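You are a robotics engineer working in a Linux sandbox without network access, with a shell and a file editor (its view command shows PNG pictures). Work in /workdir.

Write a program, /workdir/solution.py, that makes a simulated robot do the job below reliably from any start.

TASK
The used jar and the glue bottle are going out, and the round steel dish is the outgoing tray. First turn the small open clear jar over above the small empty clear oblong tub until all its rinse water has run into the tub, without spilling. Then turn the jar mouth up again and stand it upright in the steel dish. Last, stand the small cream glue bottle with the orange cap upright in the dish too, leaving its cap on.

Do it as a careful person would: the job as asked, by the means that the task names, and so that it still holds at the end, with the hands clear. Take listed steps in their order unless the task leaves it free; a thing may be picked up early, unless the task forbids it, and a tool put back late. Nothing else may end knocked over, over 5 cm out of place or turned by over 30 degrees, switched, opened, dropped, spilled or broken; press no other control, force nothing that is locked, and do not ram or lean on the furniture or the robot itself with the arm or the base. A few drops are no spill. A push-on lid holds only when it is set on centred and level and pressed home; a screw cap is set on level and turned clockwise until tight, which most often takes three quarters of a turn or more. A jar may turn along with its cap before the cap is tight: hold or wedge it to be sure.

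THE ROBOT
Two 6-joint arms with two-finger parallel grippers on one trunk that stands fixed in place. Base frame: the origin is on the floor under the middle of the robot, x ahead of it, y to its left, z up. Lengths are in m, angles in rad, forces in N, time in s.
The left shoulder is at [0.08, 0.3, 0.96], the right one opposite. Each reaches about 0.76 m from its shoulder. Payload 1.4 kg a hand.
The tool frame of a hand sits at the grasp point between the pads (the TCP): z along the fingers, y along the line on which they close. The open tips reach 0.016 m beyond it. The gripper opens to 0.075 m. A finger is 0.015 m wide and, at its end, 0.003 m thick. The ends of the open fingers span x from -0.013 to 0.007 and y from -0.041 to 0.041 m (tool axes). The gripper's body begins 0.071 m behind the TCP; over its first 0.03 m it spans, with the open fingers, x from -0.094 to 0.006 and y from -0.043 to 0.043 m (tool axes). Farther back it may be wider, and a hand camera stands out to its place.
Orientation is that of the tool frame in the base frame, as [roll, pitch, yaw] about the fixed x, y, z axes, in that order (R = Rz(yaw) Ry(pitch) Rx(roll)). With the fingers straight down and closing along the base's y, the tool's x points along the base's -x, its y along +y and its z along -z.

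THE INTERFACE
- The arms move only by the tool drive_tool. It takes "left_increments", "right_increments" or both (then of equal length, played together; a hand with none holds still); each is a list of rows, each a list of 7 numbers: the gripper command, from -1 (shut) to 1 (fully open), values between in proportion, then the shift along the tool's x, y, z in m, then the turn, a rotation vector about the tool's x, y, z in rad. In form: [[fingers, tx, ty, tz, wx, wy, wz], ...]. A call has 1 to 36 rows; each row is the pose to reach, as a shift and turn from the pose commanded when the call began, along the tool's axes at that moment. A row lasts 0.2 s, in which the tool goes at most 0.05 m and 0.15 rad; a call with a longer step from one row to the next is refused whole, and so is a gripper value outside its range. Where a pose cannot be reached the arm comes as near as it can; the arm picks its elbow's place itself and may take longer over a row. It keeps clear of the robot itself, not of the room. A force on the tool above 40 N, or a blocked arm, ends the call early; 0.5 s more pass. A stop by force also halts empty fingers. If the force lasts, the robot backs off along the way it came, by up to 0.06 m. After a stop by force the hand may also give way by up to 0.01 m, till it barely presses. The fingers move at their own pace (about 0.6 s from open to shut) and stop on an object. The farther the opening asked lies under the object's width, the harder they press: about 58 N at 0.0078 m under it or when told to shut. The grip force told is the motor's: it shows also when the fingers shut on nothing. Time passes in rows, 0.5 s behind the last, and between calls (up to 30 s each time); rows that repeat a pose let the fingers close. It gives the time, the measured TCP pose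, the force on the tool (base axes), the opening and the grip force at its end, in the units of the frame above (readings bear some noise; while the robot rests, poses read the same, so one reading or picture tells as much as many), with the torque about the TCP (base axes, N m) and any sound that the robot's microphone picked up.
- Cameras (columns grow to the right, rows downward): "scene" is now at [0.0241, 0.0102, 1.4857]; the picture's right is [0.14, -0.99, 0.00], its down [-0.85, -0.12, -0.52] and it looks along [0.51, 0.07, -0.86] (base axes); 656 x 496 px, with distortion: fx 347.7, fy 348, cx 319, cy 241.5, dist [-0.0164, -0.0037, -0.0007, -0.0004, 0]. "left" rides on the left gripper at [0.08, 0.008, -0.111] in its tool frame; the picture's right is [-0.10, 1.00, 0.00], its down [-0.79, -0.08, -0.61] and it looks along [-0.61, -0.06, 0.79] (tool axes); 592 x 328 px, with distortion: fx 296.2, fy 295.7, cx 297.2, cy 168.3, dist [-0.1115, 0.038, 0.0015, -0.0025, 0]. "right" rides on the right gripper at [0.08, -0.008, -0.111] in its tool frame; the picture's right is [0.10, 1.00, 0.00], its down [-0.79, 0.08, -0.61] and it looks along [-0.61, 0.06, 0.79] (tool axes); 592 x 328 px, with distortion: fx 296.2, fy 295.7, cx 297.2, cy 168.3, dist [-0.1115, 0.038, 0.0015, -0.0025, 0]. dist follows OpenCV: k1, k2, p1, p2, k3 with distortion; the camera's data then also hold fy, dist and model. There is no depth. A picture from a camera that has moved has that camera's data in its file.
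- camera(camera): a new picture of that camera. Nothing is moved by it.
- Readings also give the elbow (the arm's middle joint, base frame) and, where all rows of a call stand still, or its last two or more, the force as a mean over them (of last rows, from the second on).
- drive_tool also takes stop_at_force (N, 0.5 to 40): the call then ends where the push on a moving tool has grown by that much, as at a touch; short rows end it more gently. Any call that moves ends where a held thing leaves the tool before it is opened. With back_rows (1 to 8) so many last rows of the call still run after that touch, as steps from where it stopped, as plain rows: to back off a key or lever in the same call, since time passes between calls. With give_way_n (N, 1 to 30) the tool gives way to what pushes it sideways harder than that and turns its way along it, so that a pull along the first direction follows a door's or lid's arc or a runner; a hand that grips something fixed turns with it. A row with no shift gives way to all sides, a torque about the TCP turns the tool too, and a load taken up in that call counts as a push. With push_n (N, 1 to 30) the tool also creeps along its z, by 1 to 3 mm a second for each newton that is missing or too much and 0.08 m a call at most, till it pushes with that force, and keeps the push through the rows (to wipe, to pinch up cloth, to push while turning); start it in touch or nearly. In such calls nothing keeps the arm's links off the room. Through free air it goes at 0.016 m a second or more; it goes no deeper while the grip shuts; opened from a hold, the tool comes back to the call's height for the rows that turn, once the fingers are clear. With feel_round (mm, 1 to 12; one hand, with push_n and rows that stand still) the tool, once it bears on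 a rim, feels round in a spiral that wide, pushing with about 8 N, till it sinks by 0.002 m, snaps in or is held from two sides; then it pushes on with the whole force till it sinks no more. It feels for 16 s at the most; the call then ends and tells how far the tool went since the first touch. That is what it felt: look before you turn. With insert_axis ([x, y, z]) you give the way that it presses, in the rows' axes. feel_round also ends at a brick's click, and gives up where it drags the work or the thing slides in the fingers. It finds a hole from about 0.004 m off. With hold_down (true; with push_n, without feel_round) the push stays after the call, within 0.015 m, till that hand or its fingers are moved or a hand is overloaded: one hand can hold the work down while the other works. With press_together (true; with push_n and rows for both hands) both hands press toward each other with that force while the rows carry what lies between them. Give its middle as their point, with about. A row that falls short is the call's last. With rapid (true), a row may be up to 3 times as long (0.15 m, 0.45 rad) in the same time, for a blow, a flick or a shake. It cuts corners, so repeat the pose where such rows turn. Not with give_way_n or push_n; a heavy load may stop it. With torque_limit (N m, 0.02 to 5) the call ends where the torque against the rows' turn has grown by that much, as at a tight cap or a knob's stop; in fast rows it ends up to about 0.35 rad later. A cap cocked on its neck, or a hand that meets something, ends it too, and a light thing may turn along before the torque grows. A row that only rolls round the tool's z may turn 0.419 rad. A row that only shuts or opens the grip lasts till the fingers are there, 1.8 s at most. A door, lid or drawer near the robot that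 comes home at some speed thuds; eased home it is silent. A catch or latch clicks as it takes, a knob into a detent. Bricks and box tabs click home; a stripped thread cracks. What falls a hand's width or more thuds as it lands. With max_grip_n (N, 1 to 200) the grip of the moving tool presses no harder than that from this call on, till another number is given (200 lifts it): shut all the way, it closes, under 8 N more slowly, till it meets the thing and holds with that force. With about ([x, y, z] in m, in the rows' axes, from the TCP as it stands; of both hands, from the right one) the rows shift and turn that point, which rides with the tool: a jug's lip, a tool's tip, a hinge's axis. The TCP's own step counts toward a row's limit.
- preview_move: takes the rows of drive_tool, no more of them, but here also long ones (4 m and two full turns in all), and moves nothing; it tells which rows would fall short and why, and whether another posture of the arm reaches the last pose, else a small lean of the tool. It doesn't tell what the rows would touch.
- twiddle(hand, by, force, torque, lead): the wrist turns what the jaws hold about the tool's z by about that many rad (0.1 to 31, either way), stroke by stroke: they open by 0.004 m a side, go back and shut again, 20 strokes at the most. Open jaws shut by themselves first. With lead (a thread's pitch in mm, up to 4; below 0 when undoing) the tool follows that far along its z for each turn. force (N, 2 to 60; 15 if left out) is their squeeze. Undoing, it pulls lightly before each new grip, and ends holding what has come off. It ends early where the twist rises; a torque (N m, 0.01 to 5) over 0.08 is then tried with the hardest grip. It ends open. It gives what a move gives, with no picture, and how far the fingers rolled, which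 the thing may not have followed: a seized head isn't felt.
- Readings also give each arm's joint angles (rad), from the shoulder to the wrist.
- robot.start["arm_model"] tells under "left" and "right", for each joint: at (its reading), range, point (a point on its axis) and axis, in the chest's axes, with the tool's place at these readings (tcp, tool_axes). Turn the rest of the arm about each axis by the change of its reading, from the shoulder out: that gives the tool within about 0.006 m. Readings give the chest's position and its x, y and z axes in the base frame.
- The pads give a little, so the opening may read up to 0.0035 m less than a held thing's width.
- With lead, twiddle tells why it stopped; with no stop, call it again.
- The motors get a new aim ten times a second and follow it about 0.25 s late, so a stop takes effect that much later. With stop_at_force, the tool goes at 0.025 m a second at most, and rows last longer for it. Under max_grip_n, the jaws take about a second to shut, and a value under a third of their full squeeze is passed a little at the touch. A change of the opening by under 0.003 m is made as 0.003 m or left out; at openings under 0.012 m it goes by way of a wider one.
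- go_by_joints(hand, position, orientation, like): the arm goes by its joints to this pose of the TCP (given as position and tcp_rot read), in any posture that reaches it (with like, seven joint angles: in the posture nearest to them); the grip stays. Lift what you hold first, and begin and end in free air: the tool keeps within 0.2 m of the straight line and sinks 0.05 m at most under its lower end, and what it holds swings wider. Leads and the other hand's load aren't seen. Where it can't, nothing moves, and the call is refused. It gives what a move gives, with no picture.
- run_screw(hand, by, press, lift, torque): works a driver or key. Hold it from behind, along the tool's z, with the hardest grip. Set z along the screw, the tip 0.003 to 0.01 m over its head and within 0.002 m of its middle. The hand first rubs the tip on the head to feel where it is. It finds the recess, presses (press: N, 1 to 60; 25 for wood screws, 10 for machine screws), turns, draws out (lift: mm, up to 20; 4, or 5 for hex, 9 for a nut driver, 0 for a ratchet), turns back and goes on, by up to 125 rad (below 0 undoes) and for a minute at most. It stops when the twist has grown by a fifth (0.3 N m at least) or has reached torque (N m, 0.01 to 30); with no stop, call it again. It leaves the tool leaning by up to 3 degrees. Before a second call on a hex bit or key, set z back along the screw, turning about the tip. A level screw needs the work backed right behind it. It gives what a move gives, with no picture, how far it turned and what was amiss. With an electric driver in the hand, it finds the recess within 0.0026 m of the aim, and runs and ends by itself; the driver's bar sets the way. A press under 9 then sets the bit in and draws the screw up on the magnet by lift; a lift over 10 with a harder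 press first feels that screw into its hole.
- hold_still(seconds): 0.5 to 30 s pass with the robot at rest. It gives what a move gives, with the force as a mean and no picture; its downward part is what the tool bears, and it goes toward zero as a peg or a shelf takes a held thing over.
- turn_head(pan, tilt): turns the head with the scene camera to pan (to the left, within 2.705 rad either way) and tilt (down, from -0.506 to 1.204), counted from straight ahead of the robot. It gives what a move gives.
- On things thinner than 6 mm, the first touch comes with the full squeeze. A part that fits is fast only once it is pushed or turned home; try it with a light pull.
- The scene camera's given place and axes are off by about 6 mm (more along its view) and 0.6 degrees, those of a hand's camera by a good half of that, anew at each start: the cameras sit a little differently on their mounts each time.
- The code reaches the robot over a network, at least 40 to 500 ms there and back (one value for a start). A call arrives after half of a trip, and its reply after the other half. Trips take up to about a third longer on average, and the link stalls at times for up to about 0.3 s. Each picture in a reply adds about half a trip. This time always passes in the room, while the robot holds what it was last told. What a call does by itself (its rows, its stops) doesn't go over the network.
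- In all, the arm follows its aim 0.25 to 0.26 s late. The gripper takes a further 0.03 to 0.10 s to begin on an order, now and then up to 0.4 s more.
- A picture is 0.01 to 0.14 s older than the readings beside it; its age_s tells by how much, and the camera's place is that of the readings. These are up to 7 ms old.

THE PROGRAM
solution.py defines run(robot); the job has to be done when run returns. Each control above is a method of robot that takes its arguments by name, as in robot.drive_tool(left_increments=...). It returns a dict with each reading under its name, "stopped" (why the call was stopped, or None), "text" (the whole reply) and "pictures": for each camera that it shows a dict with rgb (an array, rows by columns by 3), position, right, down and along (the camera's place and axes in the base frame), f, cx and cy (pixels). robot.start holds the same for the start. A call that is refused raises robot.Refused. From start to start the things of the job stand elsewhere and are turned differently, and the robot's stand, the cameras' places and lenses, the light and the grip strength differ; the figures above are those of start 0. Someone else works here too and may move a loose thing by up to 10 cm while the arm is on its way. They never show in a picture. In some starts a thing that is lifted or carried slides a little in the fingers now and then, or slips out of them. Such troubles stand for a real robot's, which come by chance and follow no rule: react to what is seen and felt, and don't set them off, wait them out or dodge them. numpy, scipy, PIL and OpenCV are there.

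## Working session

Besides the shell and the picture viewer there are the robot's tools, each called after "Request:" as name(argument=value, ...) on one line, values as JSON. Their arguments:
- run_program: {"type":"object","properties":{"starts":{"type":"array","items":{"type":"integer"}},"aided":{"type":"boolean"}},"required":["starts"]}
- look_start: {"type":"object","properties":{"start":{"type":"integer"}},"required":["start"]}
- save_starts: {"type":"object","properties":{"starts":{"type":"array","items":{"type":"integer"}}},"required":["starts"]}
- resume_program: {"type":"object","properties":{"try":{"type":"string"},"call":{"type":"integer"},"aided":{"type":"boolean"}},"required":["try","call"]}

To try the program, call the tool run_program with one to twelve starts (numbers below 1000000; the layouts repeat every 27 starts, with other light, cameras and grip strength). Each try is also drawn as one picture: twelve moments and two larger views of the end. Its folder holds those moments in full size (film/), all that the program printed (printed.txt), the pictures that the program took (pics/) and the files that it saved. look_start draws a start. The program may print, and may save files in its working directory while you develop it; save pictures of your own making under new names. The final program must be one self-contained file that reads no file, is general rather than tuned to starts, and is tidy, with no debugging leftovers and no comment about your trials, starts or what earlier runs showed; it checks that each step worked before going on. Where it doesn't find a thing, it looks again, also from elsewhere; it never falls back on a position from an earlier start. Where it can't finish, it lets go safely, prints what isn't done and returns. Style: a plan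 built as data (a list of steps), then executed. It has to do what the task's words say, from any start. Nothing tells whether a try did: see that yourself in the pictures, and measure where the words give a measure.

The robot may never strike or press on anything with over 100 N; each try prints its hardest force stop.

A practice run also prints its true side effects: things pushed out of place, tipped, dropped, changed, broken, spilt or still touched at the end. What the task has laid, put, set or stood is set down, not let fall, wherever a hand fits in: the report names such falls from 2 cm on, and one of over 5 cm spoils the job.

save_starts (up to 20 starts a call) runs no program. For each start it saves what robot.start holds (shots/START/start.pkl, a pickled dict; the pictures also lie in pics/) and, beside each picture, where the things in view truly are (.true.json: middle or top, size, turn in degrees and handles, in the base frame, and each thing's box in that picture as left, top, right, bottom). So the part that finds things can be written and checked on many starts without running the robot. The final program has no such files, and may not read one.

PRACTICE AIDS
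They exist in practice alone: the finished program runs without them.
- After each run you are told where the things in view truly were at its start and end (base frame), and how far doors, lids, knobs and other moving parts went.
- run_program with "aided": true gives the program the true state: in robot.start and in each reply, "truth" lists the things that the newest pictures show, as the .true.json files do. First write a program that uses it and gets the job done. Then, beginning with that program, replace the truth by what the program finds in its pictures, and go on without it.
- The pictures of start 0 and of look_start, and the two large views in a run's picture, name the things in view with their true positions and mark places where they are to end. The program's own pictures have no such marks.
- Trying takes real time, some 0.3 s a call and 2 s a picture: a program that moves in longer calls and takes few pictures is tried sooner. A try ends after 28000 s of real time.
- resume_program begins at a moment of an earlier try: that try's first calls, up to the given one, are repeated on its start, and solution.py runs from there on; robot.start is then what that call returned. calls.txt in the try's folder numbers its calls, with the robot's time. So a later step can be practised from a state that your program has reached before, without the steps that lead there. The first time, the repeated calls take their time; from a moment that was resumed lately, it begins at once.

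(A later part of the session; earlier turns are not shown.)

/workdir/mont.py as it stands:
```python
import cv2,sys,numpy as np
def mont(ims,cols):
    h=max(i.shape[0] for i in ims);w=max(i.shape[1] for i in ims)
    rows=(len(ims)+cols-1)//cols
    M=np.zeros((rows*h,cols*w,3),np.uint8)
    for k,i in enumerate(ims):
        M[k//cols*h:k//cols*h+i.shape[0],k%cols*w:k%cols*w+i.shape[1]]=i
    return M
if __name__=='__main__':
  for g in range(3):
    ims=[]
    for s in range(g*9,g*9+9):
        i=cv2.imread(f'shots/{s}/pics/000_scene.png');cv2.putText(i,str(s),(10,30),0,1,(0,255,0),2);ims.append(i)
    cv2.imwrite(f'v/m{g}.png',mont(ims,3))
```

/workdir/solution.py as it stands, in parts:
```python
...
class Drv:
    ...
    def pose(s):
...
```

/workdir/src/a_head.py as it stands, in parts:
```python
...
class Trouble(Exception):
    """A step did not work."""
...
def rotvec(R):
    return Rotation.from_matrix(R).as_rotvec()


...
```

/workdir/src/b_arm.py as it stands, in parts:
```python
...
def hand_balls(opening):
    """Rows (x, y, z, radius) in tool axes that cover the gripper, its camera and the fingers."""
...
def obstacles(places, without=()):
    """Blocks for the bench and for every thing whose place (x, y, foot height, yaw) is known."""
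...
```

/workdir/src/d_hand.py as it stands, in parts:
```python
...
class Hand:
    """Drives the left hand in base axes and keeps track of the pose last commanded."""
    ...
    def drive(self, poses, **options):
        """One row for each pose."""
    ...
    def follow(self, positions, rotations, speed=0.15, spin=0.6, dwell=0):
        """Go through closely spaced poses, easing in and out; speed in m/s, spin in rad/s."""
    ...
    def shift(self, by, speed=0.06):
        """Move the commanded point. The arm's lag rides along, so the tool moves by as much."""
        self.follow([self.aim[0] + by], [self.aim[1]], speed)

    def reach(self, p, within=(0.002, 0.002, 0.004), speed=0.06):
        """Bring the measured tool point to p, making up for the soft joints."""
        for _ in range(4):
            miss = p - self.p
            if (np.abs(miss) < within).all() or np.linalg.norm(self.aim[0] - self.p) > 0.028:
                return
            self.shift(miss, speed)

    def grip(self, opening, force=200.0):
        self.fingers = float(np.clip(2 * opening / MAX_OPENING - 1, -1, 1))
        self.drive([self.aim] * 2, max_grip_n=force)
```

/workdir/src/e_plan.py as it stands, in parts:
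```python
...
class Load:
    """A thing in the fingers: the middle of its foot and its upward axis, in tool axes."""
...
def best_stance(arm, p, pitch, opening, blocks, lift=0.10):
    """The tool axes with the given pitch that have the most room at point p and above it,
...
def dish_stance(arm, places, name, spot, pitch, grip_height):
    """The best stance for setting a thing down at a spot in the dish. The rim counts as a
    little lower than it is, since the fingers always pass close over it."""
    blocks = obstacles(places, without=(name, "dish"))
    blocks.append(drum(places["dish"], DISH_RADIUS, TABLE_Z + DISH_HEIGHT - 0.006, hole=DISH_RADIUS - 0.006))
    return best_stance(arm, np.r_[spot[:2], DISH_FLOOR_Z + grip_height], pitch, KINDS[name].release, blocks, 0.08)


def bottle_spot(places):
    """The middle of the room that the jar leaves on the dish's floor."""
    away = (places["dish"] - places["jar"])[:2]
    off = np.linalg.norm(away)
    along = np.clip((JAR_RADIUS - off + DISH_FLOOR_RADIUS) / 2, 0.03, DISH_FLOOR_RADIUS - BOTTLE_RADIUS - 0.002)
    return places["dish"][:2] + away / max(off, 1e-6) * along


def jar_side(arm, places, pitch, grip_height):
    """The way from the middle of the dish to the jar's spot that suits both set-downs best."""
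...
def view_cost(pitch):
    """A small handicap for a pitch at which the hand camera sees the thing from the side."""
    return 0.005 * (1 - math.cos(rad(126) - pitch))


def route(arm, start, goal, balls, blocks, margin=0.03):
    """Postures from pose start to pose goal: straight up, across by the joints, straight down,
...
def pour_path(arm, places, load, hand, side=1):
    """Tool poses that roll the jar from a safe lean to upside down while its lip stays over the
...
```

```bash
cd /workdir; cat src/d_hand.py; cat src/e_plan.py
```

```text
# ---------------------------------------------------------------------------- moving the hand

class Hand:
    """Drives the left hand in base axes and keeps track of the pose last commanded."""

    def __init__(self, robot):
        self.robot, self.arm = robot, Arm(robot.start)
        self.read(robot.start)
        self.aim, self.fingers = (self.p, self.R), 1.0

    def read(self, reply):
        self.p = np.array(reply["left_position"])
        self.R = Rotation.from_euler("xyz", reply["left_tcp_rot"]).as_matrix()
        self.width = reply["left_grip_width"]

    def drive(self, poses, **options):
        """One row for each pose."""
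        for first in range(0, len(poses), 36):
            batch, (p0, R0) = poses[first:first + 36], self.aim
            rows = [[self.fingers, *(R0.T @ (p - p0)).tolist(), *rotvec(R0.T @ R).tolist()] for p, R in batch]
            reply = self.robot.drive_tool(left_increments=rows, **options)
            self.read(reply)
            p, R = self.aim = batch[-1]
            astray = np.linalg.norm(p - self.p) > 0.045 or np.linalg.norm(rotvec(R.T @ self.R)) > rad(8)
            if reply["stopped"] or astray:
                self.aim = (self.p, self.R)
                raise Trouble(f"the arm did not arrive ({reply['stopped'] or 'it fell short'})")

    def follow(self, positions, rotations, speed=0.15, spin=0.6, dwell=0):
        """Go through closely spaced poses, easing in and out; speed in m/s, spin in rad/s."""
        positions = np.vstack([self.aim[0], positions])
        rotations = np.concatenate([[self.aim[1]], rotations])
        shifts, turns = np.diff(positions, axis=0), rotvec(np.swapaxes(rotations[:-1], 1, 2) @ rotations[1:])
        seconds = np.maximum(np.linalg.norm(shifts, axis=1) / speed, np.linalg.norm(turns, axis=1) / spin)
        clock = np.r_[0, np.cumsum(seconds + 1e-6)]
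        count = math.ceil(clock[-1] / 0.2) + 2
        ramp = np.minimum(np.minimum(np.arange(1, count + 1), np.arange(count, 0, -1)), 2.0)
        poses = []
        for at in np.interp(np.cumsum(ramp) / ramp.sum() * clock[-1], clock, np.arange(len(clock))):
            k = min(int(at), len(shifts) - 1)
            poses.append((positions[k] + (at - k) * shifts[k],
                          rotations[k] @ Rotation.from_rotvec((at - k) * turns[k]).as_matrix()))
        self.drive(poses + poses[-1:] * dwell)

    def shift(self, by, speed=0.06):
        """Move the commanded point. The arm's lag rides along, so the tool moves by as much."""
        self.follow([self.aim[0] + by], [self.aim[1]], speed)

    def reach(self, p, within=(0.002, 0.002, 0.004), speed=0.06):
        """Bring the measured tool point to p, making up for the soft joints."""
        for _ in range(4):
            miss = p - self.p
            if (np.abs(miss) < within).all() or np.linalg.norm(self.aim[0] - self.p) > 0.028:
                return
            self.shift(miss, speed)

    def grip(self, opening, force=200.0):
        self.fingers = float(np.clip(2 * opening / MAX_OPENING - 1, -1, 1))
        self.drive([self.aim] * 2, max_grip_n=force)


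# ---------------------------------------------------------------------------- choosing poses

@dataclass
class Kind:
    """How a thing is handled. A pitch over 90 degrees puts the hand camera above the thing."""
    radius: float
    height: float
    grip_height: float
    pitches: tuple
    release: float      # opening of the fingers when it is let go
    off_centre: float   # how far from the middle of the dish it is to stand


KINDS = {
    "jar": Kind(JAR_RADIUS, JAR_HEIGHT, 0.046, (rad(131),), MAX_OPENING, 0.021),
    "bottle": Kind(BOTTLE_RADIUS, BOTTLE_HEIGHT, 0.066, tuple(np.radians([125, 115, 105, 90, 75, 60])), 0.054, 0.037),
}
AZIMUTHS = np.radians(np.arange(-180.0, 180.0, 5.0))
JOINT_SLACK = rad(5)
FULL_TILT = rad(142)


@dataclass
class Load:
    """A thing in the fingers: the middle of its foot and its upward axis, in tool axes."""
    name: str
    foot: np.ndarray
    axis: np.ndarray

    def balls(self):
        kind = KINDS[self.name]
        side = np.array([0.0, 1.0, 0.0])
        angles = np.linspace(0, 2 * math.pi, 8, endpoint=False)[:, None]
        around = np.cos(angles) * side + np.sin(angles) * np.cross(self.axis, side)
        balls = [(*(self.foot + h * self.axis), kind.radius)
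                 for h in np.linspace(kind.radius, kind.height - kind.radius, 3)]
        for h, r in ((0.007, kind.radius - 0.006), (kind.height - 0.007, 0.6 * kind.radius)):
            balls += [(*point, 0.007) for point in self.foot + h * self.axis + r * around]
        return np.array(balls)


def best_stance(arm, p, pitch, opening, blocks, lift=0.10):
    """The tool axes with the given pitch that have the most room at point p and above it,
    and a merit: the gap in m, less a little for a joint near its limit."""
    R = tool_rotation(AZIMUTHS, pitch)
    low, high = arm.posture(p, R), arm.posture(p + lift * UP, R)
    slack = np.minimum(arm.slack(low), arm.slack(high))
    usable = np.flatnonzero(slack > JOINT_SLACK)
    if not len(usable):
        return -1.0, None
    balls = hand_balls(opening)
    gap = np.minimum(clearance(arm, low[usable], balls, blocks), clearance(arm, high[usable], balls, blocks))
    merit = 0.02 * np.tanh(gap / 0.02) + 0.001 * np.tanh(gap / 0.05) - 0.006 * np.exp(-slack[usable] / rad(8))
    return merit.max(), R[usable[merit.argmax()]]


def dish_stance(arm, places, name, spot, pitch, grip_height):
    """The best stance for setting a thing down at a spot in the dish. The rim counts as a
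    little lower than it is, since the fingers always pass close over it."""
    blocks = obstacles(places, without=(name, "dish"))
    blocks.append(drum(places["dish"], DISH_RADIUS, TABLE_Z + DISH_HEIGHT - 0.006, hole=DISH_RADIUS - 0.006))
    return best_stance(arm, np.r_[spot[:2], DISH_FLOOR_Z + grip_height], pitch, KINDS[name].release, blocks, 0.08)


def bottle_spot(places):
    """The middle of the room that the jar leaves on the dish's floor."""
    away = (places["dish"] - places["jar"])[:2]
    off = np.linalg.norm(away)
    along = np.clip((JAR_RADIUS - off + DISH_FLOOR_RADIUS) / 2, 0.03, DISH_FLOOR_RADIUS - BOTTLE_RADIUS - 0.002)
    return places["dish"][:2] + away / max(off, 1e-6) * along


def jar_side(arm, places, pitch, grip_height):
    """The way from the middle of the dish to the jar's spot that suits both set-downs best."""
    def merit(angle):
        spot = places["dish"][:2] + KINDS["jar"].off_centre * heading(angle)[:2]
        after = {**places, "jar": np.r_[spot, DISH_FLOOR_Z, 0]}
        jar = dish_stance(arm, places, "jar", spot, pitch, grip_height)[0]
        bottle = max(dish_stance(arm, after, "bottle", bottle_spot(after), tilt, KINDS["bottle"].grip_height)[0]
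                     - view_cost(tilt) for tilt in KINDS["bottle"].pitches)
        return min(jar, bottle) + 0.2 * (jar + bottle)
    return heading(max(AZIMUTHS[::3], key=merit))[:2]


def view_cost(pitch):
    """A small handicap for a pitch at which the hand camera sees the thing from the side."""
    return 0.005 * (1 - math.cos(rad(126) - pitch))


def route(arm, start, goal, balls, blocks, margin=0.03):
    """Postures from pose start to pose goal: straight up, across by the joints, straight down,
    no higher than it takes to keep the margin."""
    (p0, R0), (p1, R1) = start, goal
    steps = np.linspace(0, 1, 25)[:, None]
    best = (-math.inf, None)
    for level in min(p0[2], p1[2]) + np.arange(0, 0.2, 0.015):
        rise = arm.posture(p0 + steps[::3] * UP * max(level - p0[2], 0), R0)
        fall = arm.posture(p1 + steps[::-3] * UP * max(level - p1[2], 0), R1)
        across = rise[-1] + steps * (fall[0] - rise[-1])
        if arm.slack(fall).min() < 0 or arm.slack(rise).min() < min(0, arm.slack(rise[0])) - 1e-3:
            continue
        gap = clearance(arm, across, balls, blocks).min()
        if gap > best[0] + 0.002:
            best = (gap, np.vstack([rise, across, fall]))
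        if gap > margin:
            break
    if best[0] < 0.004:
        raise Trouble("no free way for the arm")
    return best[1]


def pour_path(arm, places, load, hand, side=1):
    """Tool poses that roll the jar from a safe lean to upside down while its lip stays over the
    middle of the tub, as low as is safe. side tells from which way the wrist rolls."""
    tub, blocks = places["tub"], obstacles(places, without=("jar",))
    balls = np.vstack([hand, load.balls()])
    bearing = math.atan2(*(tub[:2] - arm.base[:2])[::-1])
    last_pitch = math.pi - FULL_TILT - math.asin(-load.axis[2])
    s = np.linspace(0, 1, 31)
    heights = TABLE_Z + TUB_HEIGHT + np.arange(0.02, 0.17, 0.006)
    best = (math.inf, None)
    for swing in np.radians([0, -20, 20, -40]):
        for first_pitch in np.radians([50, 40, 30, 20]):
            R = tool_rotation(bearing + swing * (1 - s), first_pitch + (last_pitch - first_pitch) * s ** 1.3, 0.0,
                              side * rad(105) * np.maximum(1 - 1.2 * s, 0))
            axis = R @ load.axis
            tilt = np.arccos(axis[:, 2])
            lip = R @ load.foot + JAR_HEIGHT * axis + NECK_RADIUS * unit(axis * axis[:, 2:] - UP)
            p = np.c_[tub[:2] - lip[:, :2] - 0.006 * axis[:, :2], -lip[:, 2]]
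            q = arm.posture(p[:, None] + heights[:, None] * UP, R[:, None])
            fits = (arm.slack(q) > JOINT_SLACK) & (clearance(arm, q, balls, blocks) > 0.022)
            if not fits.any(1).all():
                continue
            height = np.pad(heights[fits.argmax(1)], 3, "edge")
            height = np.convolve(np.lib.stride_tricks.sliding_window_view(height, 3).max(1), np.ones(5) / 5, "valid")
            p[:, 2] += height
            slack = min(arm.slack(arm.posture(p, R)).min(), arm.slack(arm.posture(p[0] + 0.05 * UP, R[0])))
            flowing = (tilt > rad(75)) & (tilt < rad(120))
            cost = height[flowing].mean() + 0.02 * tilt[0] + 0.01 * abs(swing) + 0.03 * math.exp(-slack / rad(8))
            if slack > rad(3) and tilt[0] < rad(66) and cost < best[0]:
                best = (cost, (p, R, tilt))
    if best[1] is None:
        raise Trouble("the tub is out of reach for pouring")
    return best[1]
```

```bash
cd /workdir; cat lay.py cam.py t2.py sheet.py; ls shots | head -5; ls shots/0 shots/0/pics; cat shots/0/pics/000_scene.true.json | head -60
```

```text
import json,numpy as np,math
def truth_places(things):
    t={x['name']:x for x in things};P={}
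    if 'clear tool box' in t: P['table']=np.r_[np.array(t['clear tool box']['centre'][:2])+[0.312-.498,0.273+.232],0.74,0]
    for k,n in [('jar','silica gel jar'),('bottle','small glue bottle'),('tub','dry box'),('dish','nut dish')]:
        if n in t:
            x=t[n];P[k]=np.r_[x.get('centre',x.get('top'))[:2],x.get('foot_top_z',[.74])[0],math.radians(x['yaw'])]
    return P
def layout(s): return truth_places(json.load(open(f'shots/{s}/pics/000_scene.true.json'))['things'])
import cv2,numpy as np
class Cam:
    def __init__(s,pic):
        s.img=pic['rgb'];s.p=np.array(pic['position'],float)
        M=np.column_stack([pic['right'],pic['down'],pic['along']]);U,_,V=np.linalg.svd(M);s.R=U@V
        s.f=np.array([pic['f'],pic.get('fy',pic['f'])]);s.c=np.array([pic['cx'],pic['cy']]);s.d=np.array(pic.get('dist',np.zeros(5)),float)
    def proj(s,P):
        X=(np.asarray(P,float)-s.p)@s.R;z=np.maximum(X[...,2],1e-3);x=X[...,0]/z;y=X[...,1]/z
        r=np.minimum(x*x+y*y,2.5);k1,k2,p1,p2,k3=s.d;k=1+r*(k1+r*(k2+r*k3))
        return np.stack([x*k+2*p1*x*y+p2*(r+2*x*x),y*k+p1*(r+2*y*y)+2*p2*x*y],-1)*s.f+s.c
    def ray(s,uv):
        K=np.array([[s.f[0],0,s.c[0]],[0,s.f[1],s.c[1]],[0,0,1]]);uv=np.asarray(uv,float)
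        n=cv2.undistortPointsIter(uv.reshape(-1,1,2),K,s.d,None,None,(3,30,1e-9)).reshape(uv.shape)
        return np.concatenate([n,np.ones(n.shape[:-1]+(1,))],-1)@s.R.T
    def onz(s,uv,z):
        r=s.ray(uv);return s.p+r*((z-s.p[2])/r[...,2:])
def circ(c,r,z,n=60):
    a=np.linspace(0,2*np.pi,n,endpoint=False);return np.c_[c[0]+r*np.cos(a),c[1]+r*np.sin(a),np.full(n,z)]
def show(cam,curves,box=None,sc=3,gain=1.5,dots=True):
    im=cv2.cvtColor(cam.img,cv2.COLOR_RGB2BGR);box=box or (0,0,im.shape[1],im.shape[0])
    im=cv2.resize(cv2.convertScaleAbs(im[box[1]:box[3],box[0]:box[2]],alpha=gain),None,fx=sc,fy=sc,interpolation=cv2.INTER_CUBIC)
    for c in curves:
        for u in (cam.proj(c)-box[:2]+.5)*sc-.5:
            if np.abs(u).max()<1e4: cv2.circle(im,tuple(np.round(u).astype(int).tolist()),1,(0,255,0),-1)
    return im
exec(''.join(open(f'src/{f}.py').read() for f in ['a_head','b_arm','e_plan']))
import pickle,glob,time,sys
from lay import *
np.set_printoptions(precision=3,suppress=True,linewidth=220)
st=pickle.load(open('shots/4/start.pkl','rb'));arm=Arm(st)
D=np.degrees
def az(R): return D(math.atan2(-R[0,1],R[1,1]))
for s in range(27):
    t0=time.time();P=layout(s);o=f'{s:2d}';K=KINDS['jar'];pj=K.pitches[0]
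    m,R=best_stance(arm,P['jar'][:3]+UP*K.grip_height,pj,.075,obstacles(P,['jar']));o+=f' pick {m:.4f} {az(R):4.0f}'
    L=Load('jar',R.T@(-UP*K.grip_height),R.T@UP)
    for side in (1,-1):
      try:
        p,Rs,t=pour_path(arm,P,L,hand_balls(.063),side);lipz=(p+Rs@(L.foot+.088*L.axis))[:,2]-NECK_RADIUS*np.sin(t)-.801
        o+=f' | pour t0 {D(t[0]):.0f} h90 {np.interp(90,D(t),lipz):.3f} h115 {np.interp(115,D(t),lipz):.3f} end {lipz[-1]:.3f}'
      except Trouble: o+=' | no pour'
    e=jar_side(arm,P,pj,K.grip_height);spot=P['dish'][:2]+.021*e
    m,R=dish_stance(arm,P,'jar',spot,pj,K.grip_height);o+=f' | side {D(math.atan2(e[1],e[0])):4.0f} {m:.4f} {az(R):4.0f}'
    P['jar']=np.r_[spot,.754,0];K=KINDS['bottle']
    res=[(min(best_stance(arm,P['bottle'][:3]+UP*K.grip_height,t,.075,obstacles(P,['bottle']))[0],dish_stance(arm,P,'bottle',bottle_spot(P),t,K.grip_height)[0])-view_cost(t),t) for t in K.pitches]
    m,t=max(res);o+=f' | bottle {m:.4f} {D(t):.0f} az {az(dish_stance(arm,P,"bottle",bottle_spot(P),t,K.grip_height)[1]):.0f}  {time.time()-t0:.1f}s'
    print(o)
import sys,glob,pickle
from cam import *
from mont import mont
def sheet(run,idx,cols=3,sc=1.0,gain=1.3,out='v/a.png'):
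    ims=[]
    for i in idx:
        f=glob.glob(f'{run}/p{i:03d}_*.pkl')[0];r=pickle.load(open(f,'rb'));n,p=list(r['pictures'].items())[0]
        im=p['rgb']
        if n=='scene': im=cv2.resize(im[100:330,130:545],(592,328),interpolation=cv2.INTER_CUBIC)
        im=cv2.resize(cv2.convertScaleAbs(im[...,::-1],alpha=gain),None,fx=sc,fy=sc,interpolation=cv2.INTER_CUBIC)
        cv2.putText(im,str(i),(5,20),0,.6,(0,255,0),2);ims.append(im)
    cv2.imwrite(out,mont(ims,cols))
if __name__=='__main__': sheet(sys.argv[1],list(map(int,sys.argv[2].split(','))),*[int(x) for x in sys.argv[3:4]],*[float(x) for x in sys.argv[4:]])
0
1
10
11
12
shots/0:
pics
start.pkl

shots/0/pics:
000_left.json
000_left.png
000_left.true.json
000_right.json
000_right.png
000_right.true.json
000_scene.json
000_scene.png
000_scene.true.json
{"time_s": 0.0, "things": [{"name": "silica gel jar", "centre": [0.499, 0.134, 0.784], "size": [0.064, 0.064, 0.088], "yaw": 115.0, "tilt": 0, "foot_top_z": [0.74, 0.828], "box": [286, 200, 313, 238]}, {"name": "dry box", "centre": [0.67, -0.032, 0.77], "size": [0.162, 0.09, 0.061], "yaw": -119.0, "tilt": 0, "foot_top_z": [0.74, 0.801], "box": [341, 149, 405, 203]}, {"name": "nut dish", "top": [0.483, -0.026, 0.754], "size": [0.094, 0.094], "yaw": 17.0}, {"name": "small glue bottle", "centre": [0.403, 0.206, 0.795], "size": [0.034, 0.034, 0.11], "yaw": -143.0, "tilt": 0, "foot_top_z": [0.74, 0.85], "box": [252, 237, 271, 263]}, {"name": "glue bottle cap", "centre": [0.403, 0.206, 0.842], "size": [0.03, 0.03, 0.022], "yaw": -143.0, "tilt": 0, "foot_top_z": [0.831, 0.853], "box": [250, 227, 265, 243]}, {"name": "grey note card", "centre": [0.483, -0.288, 0.842], "corners": [[0.547, -0.303, 0.939], [0.542, -0.257, 0.744], [0.418, -0.267, 0.745], [0.423, -0.313, 0.94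]], "top_z": 0.94, "own_corners": [[0.418, -0.267, 0.745], [0.542, -0.257, 0.744], [0.547, -0.303, 0.939], [0.423, -0.313, 0.94]], "lies_open": 0.27, "box": [461, 182, 522, 277]}, {"name": "duct tape roll", "centre": [0.5, -0.328, 0.824], "size": [0.161, 0.161, 0.048], "yaw": 0.0, "tilt": 90, "foot_top_z": [0.744, 0.905], "box": [482, 196, 530, 270]}, {"name": "parts leaflet", "centre": [0.543, -0.253, 0.849], "corners": [[0.613, -0.258, 0.954], [0.411, -0.225, 0.954], [0.411, -0.235, 0.744], [0.614, -0.344, 0.954]], "top_z": 0.954, "own_corners": [[0.411, -0.235, 0.744], [0.611, -0.343, 0.744], [0.614, -0.344, 0.954], [0.411, -0.225, 0.954]], "lies_open": 0.05, "box": [446, 151, 529, 278]}, {"name": "bubble mailer", "centre": [0.543, -0.208, 0.894], "corners": [[0.642, -0.215, 0.744], [0.642, -0.215, 0.954], [0.444, -0.215, 0.939], [0.444, -0.215, 0.744]], "top_z": 1.044, "own_corners": [[0.444, -0.215, 0.744], [0.642, -0.215, 0.744], [0.642, -0.215, 1.044], [0.444, -0.215, 1.044]], "lies_open": 0.03, "box": [438, 104, 494, 265]}, {"name": "clear tool box", "centre": [0.548, -0.282, 0.805], "size": [0.192, 0.33, 0.13], "yaw": -90.0, "tilt": 0, "foot_top_z": [0.74, 0.87], "box": [431, 148, 534, 288]}, {"name": "near blue lid flap", "centre": [0.552, -0.413, 0.841], "handles": [[0.608, -0.446, 0.812]], "moves": "turns", "axis": [1.0, 0.0, 0.0], "pivot": [0.548, -0.384, 0.872], "now": 222.0, "shut_open": [0.0, 222.0], "box": [523, 161, 559, 265]}, {"name": "rear blue lid flap", "centre": [0.544, -0.175, 0.83], "handles": [[0.488, -0.165, 0.787]], "moves": "turns", "axis": [-1.0, 0.0, 0.0], "pivot": [0.548, -0.18, 0.872], "now": 258.0, "shut_open": [0.0, 258.0], "box": [420, 148, 444, 270]}, {"name": "white gauge strip", "centre": [0.518, -0.447, 0.741], "corners": [[0.563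, -0.439, 0.74], [0.554, -0.419, 0.74], [0.473, -0.455, 0.74], [0.482, -0.475, 0.74]], "top_z": 0.742, "own_corners": [[0.482, -0.475, 0.74], [0.563, -0.439, 0.74], [0.554, -0.419, 0.74], [0.473, -0.455, 0.74]], "lies_open": 1.0}, {"name": "steel parts dish", "centre": [0.483, -0.026, 0.761], "size": [0.15, 0.146, 0.042], "yaw": 17.0, "tilt": 0, "foot_top_z": [0.74, 0.782], "box": [333, 208, 396, 262]}, {"name": "fuse case", "centre": [0.655, -0.294, 0.774], "size": [0.11, 0.06, 0.06], "yaw": -90.0, "tilt": 0, "foot_top_z": [0.744, 0.804]}, {"name": "nozzle pack", "centre": [0.728, 0.128, 0.749], "size": [0.08, 0.04, 0.018], "yaw": -8.0, "tilt": 0, "foot_top_z": [0.74, 0.758], "box": [305, 147, 327, 174]}]}
```

View /workdir/start0/pics/000_scene.png

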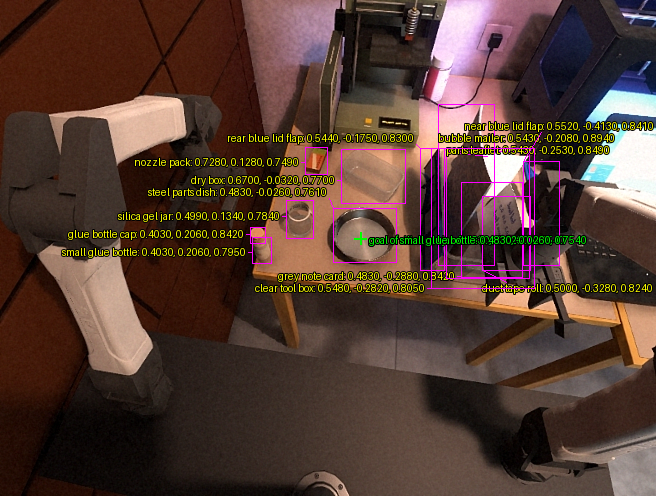

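```bash
cd /workdir; cat mont.py; cat probe3.py | head -120; ls runs runs/005_start4; python3 sheet.py runs/005_start4 0,1,2,3,4,5,6,7,8 3 0.9
```

```text
import cv2,sys,numpy as np
def mont(ims,cols):
    h=max(i.shape[0] for i in ims);w=max(i.shape[1] for i in ims)
    rows=(len(ims)+cols-1)//cols
    M=np.zeros((rows*h,cols*w,3),np.uint8)
    for k,i in enumerate(ims):
        M[k//cols*h:k//cols*h+i.shape[0],k%cols*w:k%cols*w+i.shape[1]]=i
    return M
if __name__=='__main__':
  for g in range(3):
    ims=[]
    for s in range(g*9,g*9+9):
        i=cv2.imread(f'shots/{s}/pics/000_scene.png');cv2.putText(i,str(s),(10,30),0,1,(0,255,0),2);ims.append(i)
    cv2.imwrite(f'v/m{g}.png',mont(ims,3))
def run(robot):
    np.set_printoptions(suppress=True,linewidth=250)
    d=Drv(robot);a=math.radians
    T={t['name']:t for t in robot.start['truth']}
    j=np.array(T['silica gel jar']['centre']);j[2]=0.74+0.052
    tub=np.array(T['dry box']['centre']);dish=np.array(T['nut dish']['top'])
    d.goto([0.40,0.3,0.97])
    al=a(45);R=side_R(a(-85),al,True)
    d.joints(j+[0,0.02,0.12],R,[0,.5,1.6,1,.8,1.7]);d.pic('left')
    d.goto(j-0.07*R[:,2]);d.pic('left')
    d.goto(j,v=0.01);d.pic('left')
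    d.goto(j,g=-1,max_grip_n=25);d.pic('left');d.pic('scene')
    d.goto(j+[0,0,0.1],v=0.015);d.pic('left')
    u=R.T@[0,0,1];h=0.088-0.052
    phi=math.atan2(tub[1]-0.3,tub[0]-0.06)
    def pose(s):
        Rr=wristR(phi,a(35-50*s),0,a(110*max(0,1-s*1.25)));U=Rr@u
        dn=-np.array([0,0,1.])+U*U[2];dn/=np.linalg.norm(dn)
        lip=h*U+0.022*dn
        p=np.r_[tub[:2]-lip[:2]-0.008*U[:2],0]
        pts=np.array([[0.08,0.008,-0.111],[0,0.06,-0.06],[0,-0.06,-0.06],[-.09,0.05,-0.06],[-.09,-0.05,-0.06]])@Rr.T
        low=min(pts[:,2].min()-0.012,lip[2],-0.052*U[2]+0.032*dn[2])
        p[2]=0.801+0.018-low
        return p,Rr,math.degrees(math.acos(U[2])),p[2]+lip[2]
    p,Rr,t,_=pose(0);print('tilt',t)
    d.joints(p,Rr,[.5,1,1,.5,1.57,1.9]);d.pic('left');d.pic('scene')
    S=np.linspace(0,1,81);P=[pose(s) for s in S];k=0
    for goal in (85,100,110,120,130,140,149):
        k1=next(i for i,x in enumerate(P) if x[2]>=goal)
        d.path([x[:2] for x in P[k+1:k1+1]]+[P[k1][:2]]*5);k=k1;print('tilt',P[k][2:])
        d.pic('left')
        if goal in(100,120,149):d.pic('scene')
    d.path([x[:2] for x in P[k::-3]])
    d.pic('left')
    R=side_R(a(-105),al,True);tg=np.r_[dish[:2]+[0.015,0.012],0.743+0.052]
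    d.joints(tg+[0,0,0.09],R,[.5,1,1,1,.8,1.8]);d.pic('left');d.pic('scene')
    d.goto(tg+[0,0,0.025]);d.pic('left')
    for dz in (0.018,0.012,0.006,0,-0.006,-0.012):
        d.goto(tg+[0,0,dz]);d.pic('left')
    d.goto(d.p,g=1);d.pic('left')
    d.goto(d.p-0.06*R[:,2]+[0,0,0.04],v=0.01);d.pic('left')
runs:
003_start0
004_start0
005_start4

runs/005_start4:
calls.txt
film
film.png
p001_left.pkl
p002_left.pkl
p003_left.pkl
p004_left.pkl
p005_scene.pkl
p006_left.pkl
p007_left.pkl
p008_scene.pkl
p009_left.pkl
p010_left.pkl
p011_scene.pkl
p012_left.pkl
p013_left.pkl
p014_scene.pkl
p015_left.pkl
p016_left.pkl
p017_left.pkl
p018_scene.pkl
p019_left.pkl
p020_left.pkl
p021_scene.pkl
p022_left.pkl
p023_left.pkl
p024_left.pkl
p025_left.pkl
p026_left.pkl
p027_left.pkl
p028_left.pkl
p029_left.pkl
p030_left.pkl
pics
printed.txt
solution.pyTraceback (most recent call last):
  File "/workdir/sheet.py", line 13, in <module>
    if __name__=='__main__': sheet(sys.argv[1],list(map(int,sys.argv[2].split(','))),*[int(x) for x in sys.argv[3:4]],*[float(x) for x in sys.argv[4:]])
                             ~~~~~^^^^^^^^^^^^^^^^^^^^^^^^^^^^^^^^^^^^^^^^^^^^^^^^^^^^^^^^^^^^^^^^^^^^^^^^^^^^^^^^^^^^^^^^^^^^^^^^^^^^^^^^^^^^^^^^^^^^^^
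  File "/workdir/sheet.py", line 7, in sheet
    f=glob.glob(f'{run}/p{i:03d}_*.pkl')[0];r=pickle.load(open(f,'rb'));n,p=list(r['pictures'].items())[0]
      ~~~~~~~~~~~~~~~~~~~~~~~~~~~~~~~~~~^^^
IndexError: list index out of range
```

```bash
cd /workdir; python3 sheet.py runs/005_start4 1,2,3,4,6,7,10,13,20,22,25,30 3 1.0
```

```text
(no output)
```

View /workdir/v/a.png

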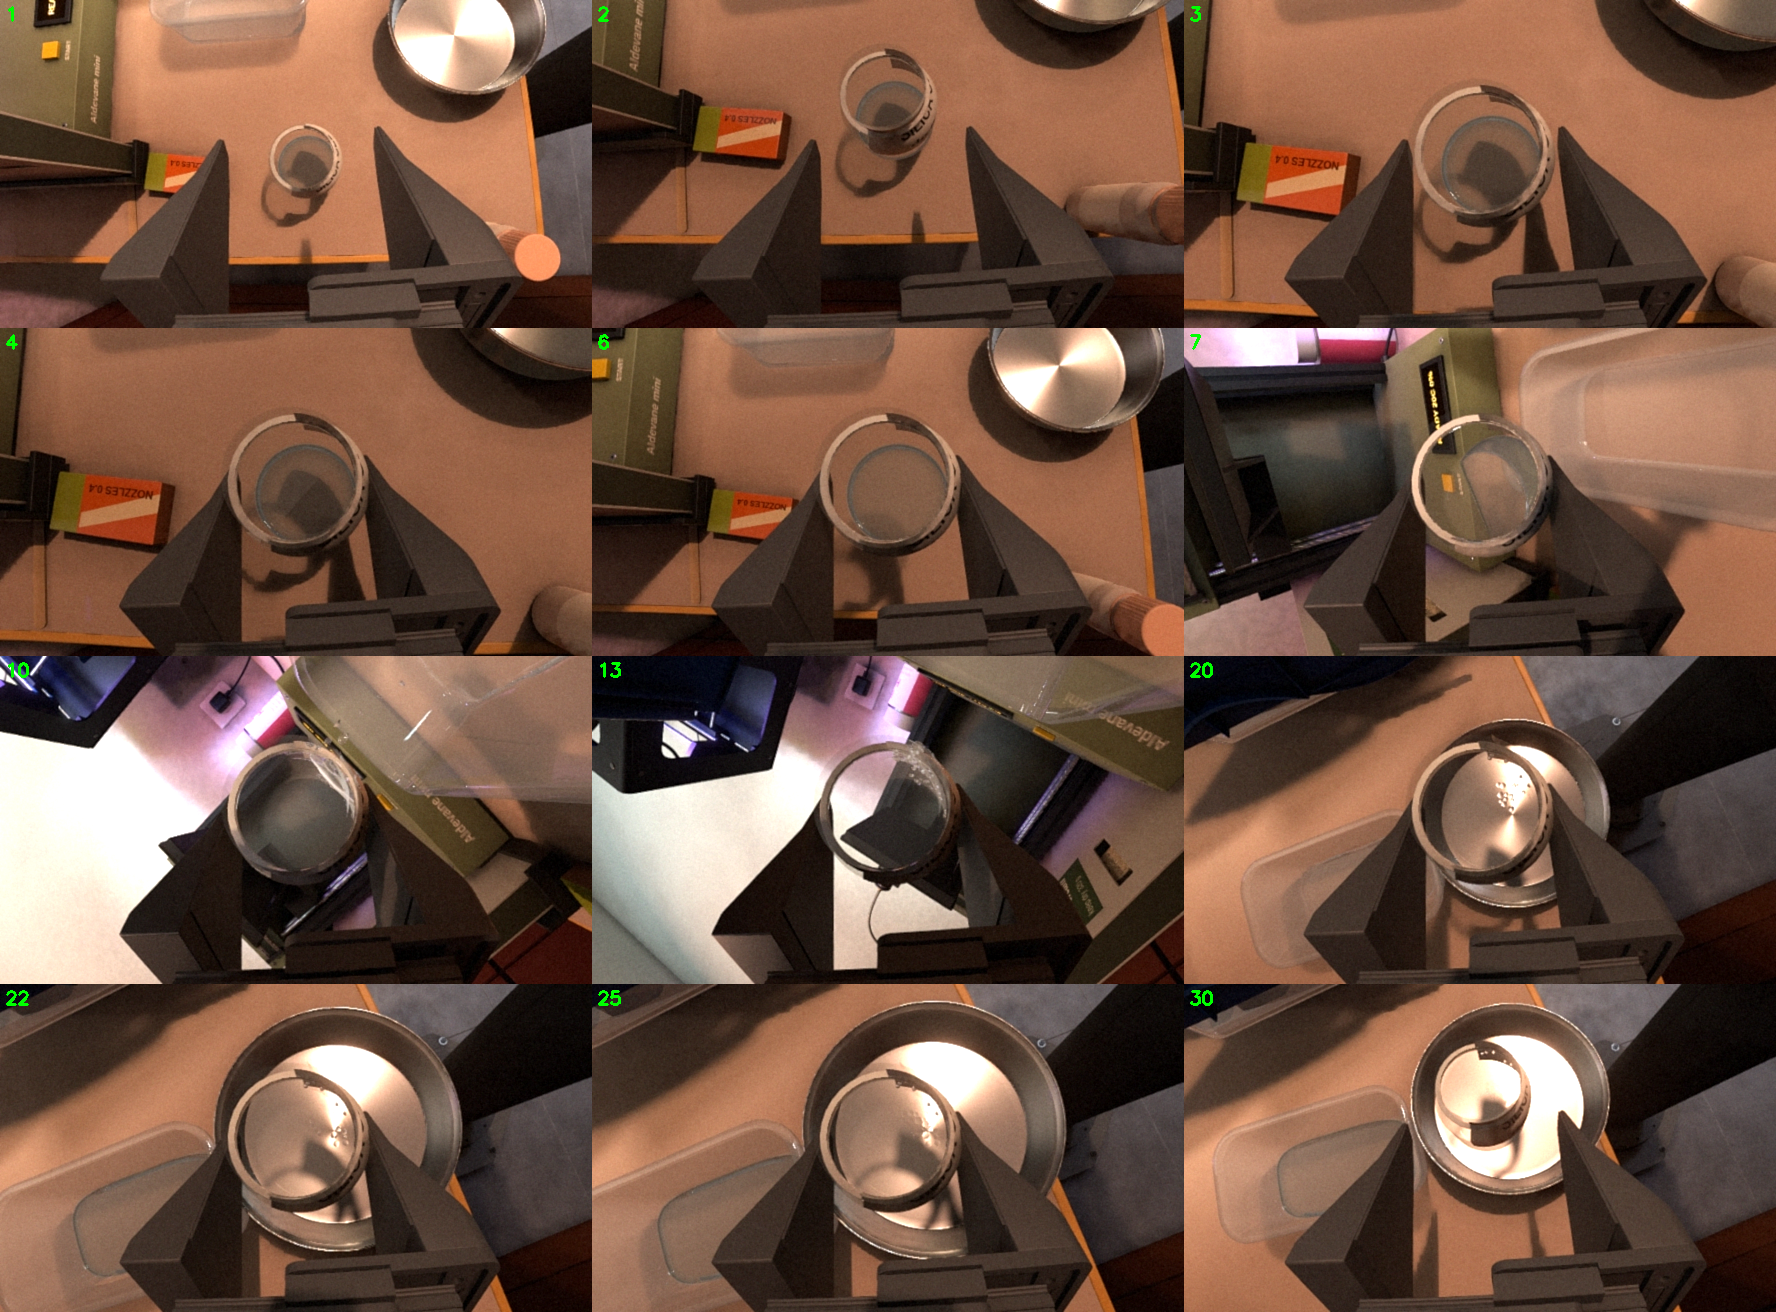

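```bash
cd /workdir; python3 - <<'E'
import pickle,numpy as np
for s in range(0,100,7):
    st=pickle.load(open(f'shots/{s}/start.pkl','rb'))
    print(s,st['left_position'],st['left_tcp_rot'],st['chest position'],st.get('head pan, tilt'),st['pictures']['scene']['position'])
print([k for k in st]); print({k:(v if k!='rgb' else None) for k,v in st['pictures']['left'].items()})
E
cat runs/005_start4/calls.txt | head -20
```

```text
0 [0.3969, 0.2974, 0.885] [-3.133, -0.002, 3.133] [-0.0001, 0.0, 0.9601] [0.145, 1.03] [0.0241 0.0102 1.4857]
7 [0.3979, 0.2999, 0.8847] [3.133, 0.005, 3.131] [-0.0001, 0.0002, 0.96] [0.422, 1.012] [0.0197 0.0296 1.487 ]
14 [0.3984, 0.2995, 0.885] [-3.136, 0.005, 3.138] [-0.0001, 0.0, 0.9599] [0.215, 0.826] [0.0355 0.0178 1.5015]
21 [0.3961, 0.3005, 0.8862] [-3.134, -0.003, -3.141] [0.0001, -0.0, 0.9599] [-0.19, 1.026] [ 0.0237 -0.0135  1.486 ]
28 [0.3965, 0.3029, 0.8847] [3.134, -0.002, -3.14] [0.0, -0.0001, 0.96] [0.442, 0.979] [0.0211 0.0316 1.4893]
35 [0.3984, 0.3023, 0.8857] [-3.142, 0.007, 3.141] [-0.0001, -0.0, 0.9601] [0.077, 0.972] [0.0285 0.0057 1.4899]
42 [0.3958, 0.3029, 0.8872] [3.135, -0.005, -3.142] [0.0, 0.0, 0.96] [0.428, 0.979] [0.0215 0.0308 1.4894]
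49 [0.3937, 0.3009, 0.8874] [-3.137, -0.014, -3.141] [-0.0001, -0.0001, 0.96] [-0.023, 0.768] [ 0.0403 -0.002   1.5064]
56 [0.398, 0.2994, 0.8852] [3.133, 0.004, 3.133] [-0.0001, 0.0001, 0.9599] [-0.136, 1.014] [ 0.0252 -0.0097  1.4868]
63 [0.3985, 0.3007, 0.8859] [-3.136, 0.005, 3.141] [-0.0, -0.0001, 0.96] [0.401, 1.18] [0.0089 0.0233 1.4759]
70 [0.397, 0.3027, 0.8851] [3.136, 0.0, 3.14] [0.0, -0.0, 0.9601] [-0.204, 0.895] [ 0.0317 -0.016   1.4957]
77 [0.3946, 0.3033, 0.8914] [3.136, -0.01, -3.141] [0.0001, 0.0001, 0.96] [-0.037, 0.937] [ 0.0308 -0.0028  1.4925]
84 [0.3977, 0.2989, 0.8851] [3.135, 0.005, 3.129] [-0.0001, 0.0001, 0.96] [0.23, 1.012] [0.0241 0.0164 1.4869]
91 [0.3969, 0.2991, 0.885] [3.135, 0.0, 3.131] [-0.0001, 0.0001, 0.9599] [-0.07, 1.143] [ 0.0164 -0.0043  1.4782]
98 [0.3989, 0.3005, 0.8849] [-3.134, 0.009, -3.141] [0.0, -0.0002, 0.9599] [0.159, 0.929] [0.0305 0.0123 1.4933]
['stopped', 'text', 'time', 'left_position', 'left_tcp_rot', 'left_ft_force', 'left_wrist_torque', 'left_grip_width', 'left_grasp_force', 'left_joint angles', 'left_elbow', 'right_position', 'right_tcp_rot', 'right_ft_force', 'right_wrist_torque', 'right_grip_width', 'right_grasp_force', 'right_joint angles', 'right_elbow', 'chest position', 'chest axes', 'head pan, tilt', 'pictures', 'arm_model']
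{'position': array([0.3182, 0.3092, 0.9934]), 'right': array([ 0.0989,  0.9951, -0.0053]), 'down': array([ 0.7825, -0.0745,  0.6182]), 'along': array([ 0.6147, -0.0653, -0.786 ]), 'f': 296.2, 'cx': 297.2, 'cy': 168.3, 'fy': 295.7, 'dist': array([-0.1115,  0.038 ,  0.0015, -0.0025,  0.    ]), 'model': 'radial', 'age_s': 0.048, 'rgb': None}
1 1.5 s drive_tool
2 6.5 s drive_tool
3 6.8 s camera
4 8.5 s drive_tool
5 8.8 s camera
6 11.1 s drive_tool
7 11.3 s camera
8 13.1 s drive_tool
9 13.4 s camera
10 13.8 s camera
11 16.1 s drive_tool
12 16.4 s camera
13 20.5 s drive_tool
14 20.8 s camera
15 21.2 s camera
16 27.4 s drive_tool
17 27.6 s camera
18 31.6 s drive_tool
19 31.8 s camera
20 32.3 s camera
```

```bash
cd /workdir; cat > src/c_stub.py <<'E'
# ---------------------------------------------------------------------------- (practice stub)
import pickle
NAMES = {'jar': 'silica gel jar', 'bottle': 'small glue bottle', 'tub': 'dry box', 'dish': 'nut dish'}

class Eyes:
    def __init__(self, robot):
        self.robot = robot
    def truth(self, reply):
        t = {x['name']: x for x in reply['truth']}; P = {}
        if 'clear tool box' in t: P['table'] = np.r_[np.array(t['clear tool box']['centre'][:2]) + [0.312 - .498, 0.273 + .232], 0.74, 0]
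        for k, n in NAMES.items():
            if n in t:
                x = t[n]; P[k] = np.r_[x.get('centre', x.get('top'))[:2], x.get('foot_top_z', [.74])[0], math.radians(x['yaw'])]
        return P
    def look_round(self, places, tag=''):
        self.robot.tag = tag
        places.update(self.truth(self.robot.camera(camera='scene')))
    def look_close(self, name, places, tag=''):
        self.robot.tag = tag
        P = self.truth(self.robot.camera(camera='left'))
        if name in P: places[name] = P[name]
        return places[name]
E
cat > src/z_rec.py <<'E'


import pickle as _pk
class Rec:
    """practice recorder"""
    def __init__(self, robot):
        self.r, self.start, self.Refused, self.n, self.tag, self.last, self.seen, self.calls = robot, robot.start, robot.Refused, 0, '', robot.start, {}, 0
        self.log = []
    def __getattr__(self, name):
        f = getattr(self.r, name)
        def call(**k):
            rep = f(**k); self.calls += 1
            for t in rep.get('truth', []):
                if t['name'] in ('silica gel jar', 'small glue bottle', 'dry box', 'nut dish'):
                    c = np.array(t.get('centre', t.get('top'))); o = self.seen.get(t['name'])
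                    held = self.last.get('left_grip_width', 1) < 0.07 and np.linalg.norm(c - self.last['left_position']) < 0.03
                    if o is not None and np.linalg.norm(c - o) > 0.0025 and not held: print('   * moved', t['name'], o, '->', c, 'tilt', t.get('tilt'), 'call', self.calls)
                    self.seen[t['name']] = c
            if 'left_position' in rep:
                self.last = rep
                self.log.append((self.calls, name, k, {a: b for a, b in rep.items() if a != 'pictures'}))
                if rep.get('stopped'): print('   * stopped', self.calls, rep['stopped'], '|', rep['text'][:200].replace('\n', ' '))
                for line in rep['text'].split('\n'):
                    if 'sound' in line or 'heard' in line: print('   * ', self.calls, line[:200])
            if name == 'camera':
                self.n += 1
                _pk.dump({'pictures': rep['pictures'], 'truth': rep.get('truth'), 'tag': self.tag, 'call': self.calls, 'state': getattr(self, 'state', lambda: None)(),
                          'read': {a: b for a, b in self.last.items() if a not in ('pictures', 'truth', 'arm_model')}}, open(f"p{self.n:03d}_{k['camera']}.pkl", 'wb'))
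            return rep
        return call
_run = run
def run(robot):
    np.set_printoptions(precision=4, suppress=True, linewidth=200)
    rec = Rec(robot)
    try: _run(rec)
    finally: _pk.dump((rec.log, {a: b for a, b in robot.start.items() if a != 'pictures'}), open('log.pkl', 'wb'))
E
cat > src/f_aid.py <<'E'
# ---------------------------------------------------------------------------- the job
HOVER = 0.10

class Job:
    def __init__(self, robot):
        self.robot = robot
        self.hand, self.eyes = Hand(robot), Eyes(robot)
        self.arm, self.places, self.load = self.hand.arm, {}, None
        robot.state = lambda: dict(places={k: v.copy() for k, v in self.places.items()}, load=self.load and (self.load.name, self.load.foot, self.load.axis), aim=self.hand.aim)

    def balls(self):
        hand = hand_balls(self.hand.width)
        return hand if self.load is None else np.vstack([hand, self.load.balls()])

    def travel(self, p, R, **pace):
        blocks = obstacles(self.places, without=[self.load.name] if self.load else [])
        self.hand.follow(*self.arm.pose(route(self.arm, self.hand.aim, (p, R), self.balls(), blocks)), **pace)

    def survey(self):
        self.robot.turn_head(pan=0.2, tilt=1.0)
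        self.eyes.look_round(self.places, 'survey')

    def come_down(self, goal, heights):
        level = 0
        for _ in range(9):
            p = goal(heights[level])
            off = np.linalg.norm((p - self.hand.p)[:2])
            if off > (0.03 if level == 0 else 0.015):
                raise Trouble("it has been moved")
            if off < 0.005:
                level += 1
                if level == len(heights):
                    return p
            self.hand.reach(p + heights[level] * UP)
        raise Trouble("the hand does not settle")

    def pick(self, name):
        if self.load:
            return
        kind, places = KINDS[name], self.places
        self.hand.grip(MAX_OPENING)
        def merit(pitch):
            here, R = best_stance(self.arm, places[name][:3] + UP * kind.grip_height, pitch, MAX_OPENING, obstacles(places, [name]))
            if name == 'bottle':
                here = min(here, dish_stance(self.arm, places, name, bottle_spot(places), pitch, kind.grip_height)[0])
            return here - view_cost(pitch), pitch, R
        m, self.pitch, R = max(map(merit, kind.pitches), key=lambda x: x[0])
        print(name, 'merit', round(m, 4), 'pitch', round(math.degrees(self.pitch)))
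        self.travel(places[name][:3] + UP * (kind.grip_height + HOVER), R)
        self.eyes.look_round(places, f'{name} hover')
        self.come_down(lambda h: self.eyes.look_close(name, places, f'{name} {h}')[:3] + UP * kind.grip_height, (HOVER, 0.04, 0))
        self.hand.grip(0, 25)
        print('width', self.hand.width)
        if abs(self.hand.width - 2 * kind.radius) > 0.006:
            self.hand.grip(MAX_OPENING)
            raise Trouble("missed")
        place = self.eyes.look_close(name, places, f'{name} gripped')
        self.load = Load(name, self.hand.R.T @ (place[:3] - self.hand.p), self.hand.R.T @ UP)
        self.hand.shift(UP * 0.09, 0.08)
        self.eyes.look_close('dish', places, f'{name} lifted')
        print('width', self.hand.width)

    def pour(self):
        self.pick('jar')
        self.eyes.look_round(self.places, 'before pour')
        for _ in range(3):
            tub = self.places['tub']
            p, R, tilt = pour_path(self.arm, self.places, self.load, hand_balls(self.hand.width))
            self.travel(p[0] + 0.03 * UP, R[0])
            self.eyes.look_round(self.places, 'pre-pour')
            self.eyes.look_close('tub', self.places, 'pre-pour')
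            if np.linalg.norm((self.places['tub'] - tub)[:2]) < 0.008:
                break
        self.hand.reach(p[0], (0.003, 0.003, 0.005))
        lag = self.hand.aim[0] - self.hand.p
        print('lag', lag)
        k = np.searchsorted(tilt, rad(95))
        self.hand.follow(p[:k] + lag, R[:k], spin=0.35)
        print('lag', self.hand.aim[0] - self.hand.p, np.degrees(rotvec(self.hand.aim[1] @ self.hand.R.T)))
        self.eyes.look_round(self.places, 'mid pour')
        self.eyes.look_close('tub', self.places, 'mid pour')
        self.hand.follow(p[k:] + lag, R[k:], spin=0.35, dwell=15)
        print('lag', self.hand.aim[0] - self.hand.p, np.degrees(rotvec(self.hand.aim[1] @ self.hand.R.T)))
        self.eyes.look_round(self.places, 'end pour')
        self.eyes.look_close('tub', self.places, 'end pour')
        self.hand.follow(p[::-1] + lag, R[::-1], spin=0.6)

    def stand(self, name):
        self.pick(name)
        kind, places = KINDS[name], self.places
        grip_height = -self.load.foot @ self.load.axis
        self.eyes.look_round(places, f'{name} before dish')
        if name == 'jar':
            off = kind.off_centre * jar_side(self.arm, places, self.pitch, grip_height)
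        else:
            off = bottle_spot(places) - places['dish'][:2]
        m, R = dish_stance(self.arm, places, name, places['dish'][:2] + off, self.pitch, grip_height)
        R = Rotation.align_vectors([UP], [R @ self.load.axis])[0].as_matrix() @ R
        self.travel(np.r_[places['dish'][:2] + off, DISH_FLOOR_Z + 0.10] - R @ self.load.foot, R)
        self.eyes.look_round(places, f'{name} dish hover')
        def goal(h):
            return np.r_[self.eyes.look_close('dish', places, f'{name} dish {h}')[:2] + off, DISH_FLOOR_Z] - self.hand.R @ self.load.foot
        p = self.come_down(goal, (0.10, 0.045, 0.012))
        for _ in range(7):
            z = self.hand.p[2]
            self.hand.shift(-0.004 * UP, 0.03)
            print('  down', round(self.hand.p[2] - p[2], 4), round(self.hand.aim[0][2] - p[2], 4))
            if self.hand.p[2] < p[2] + 0.006 and z - self.hand.p[2] < 0.0012 and self.hand.aim[0][2] < self.hand.p[2] - 0.004:
                break
        self.eyes.look_close('dish', places, f'{name} down')
        self.hand.grip(kind.release)
        self.load = None
        self.eyes.look_close(name, places, f'{name} released')
        self.hand.shift(UP * 0.11, 0.08)
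        self.eyes.look_close(name, places, f'{name} left')

    def withdraw(self):
        self.travel(*self.home)
        self.eyes.look_round(self.places, 'end')

    def recover(self):
        self.hand.drive([self.hand.aim])
        if self.load and abs(self.hand.width - 2 * KINDS[self.load.name].radius) > 0.006:
            print('lost', self.hand.width)
            self.load = None
            self.hand.grip(MAX_OPENING)
        self.eyes.look_close('dish', self.places, 'trouble')
        self.hand.shift(UP * max(0.9 - self.hand.p[2], 0.01))
        self.eyes.look_close('dish', self.places, 'trouble up')
        self.eyes.look_round(self.places, 'trouble')


PLAN = [("find", Job.survey), ("pick jar", Job.pick, "jar"), ("pour", Job.pour), ("stand jar", Job.stand, "jar"),
        ("pick bottle", Job.pick, "bottle"), ("stand bottle", Job.stand, "bottle"), ("withdraw", Job.withdraw)]


def run(robot):
    job = Job(robot)
    job.home = (job.hand.p + UP * 0.08, job.hand.R)
    for what, action, *args in PLAN:
        for attempt in range(3):
            try:
                print('==', what, robot.calls)
                action(job, *args)
                break
            except Trouble as trouble:
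                print('trouble:', trouble)
                job.recover()
        else:
            print('not done', what)
            return
E
cat > build.sh <<'E'
#!/bin/bash
cd /workdir/src; out=../solution.py; : > $out
for f in "$@"; do cat $f.py >> $out; done
python3 -m py_compile $out && wc -l $out
E
chmod +x build.sh; ./build.sh a_head b_arm c_stub d_hand e_plan f_aid z_rec
```

```text
628 ../solution.py
```

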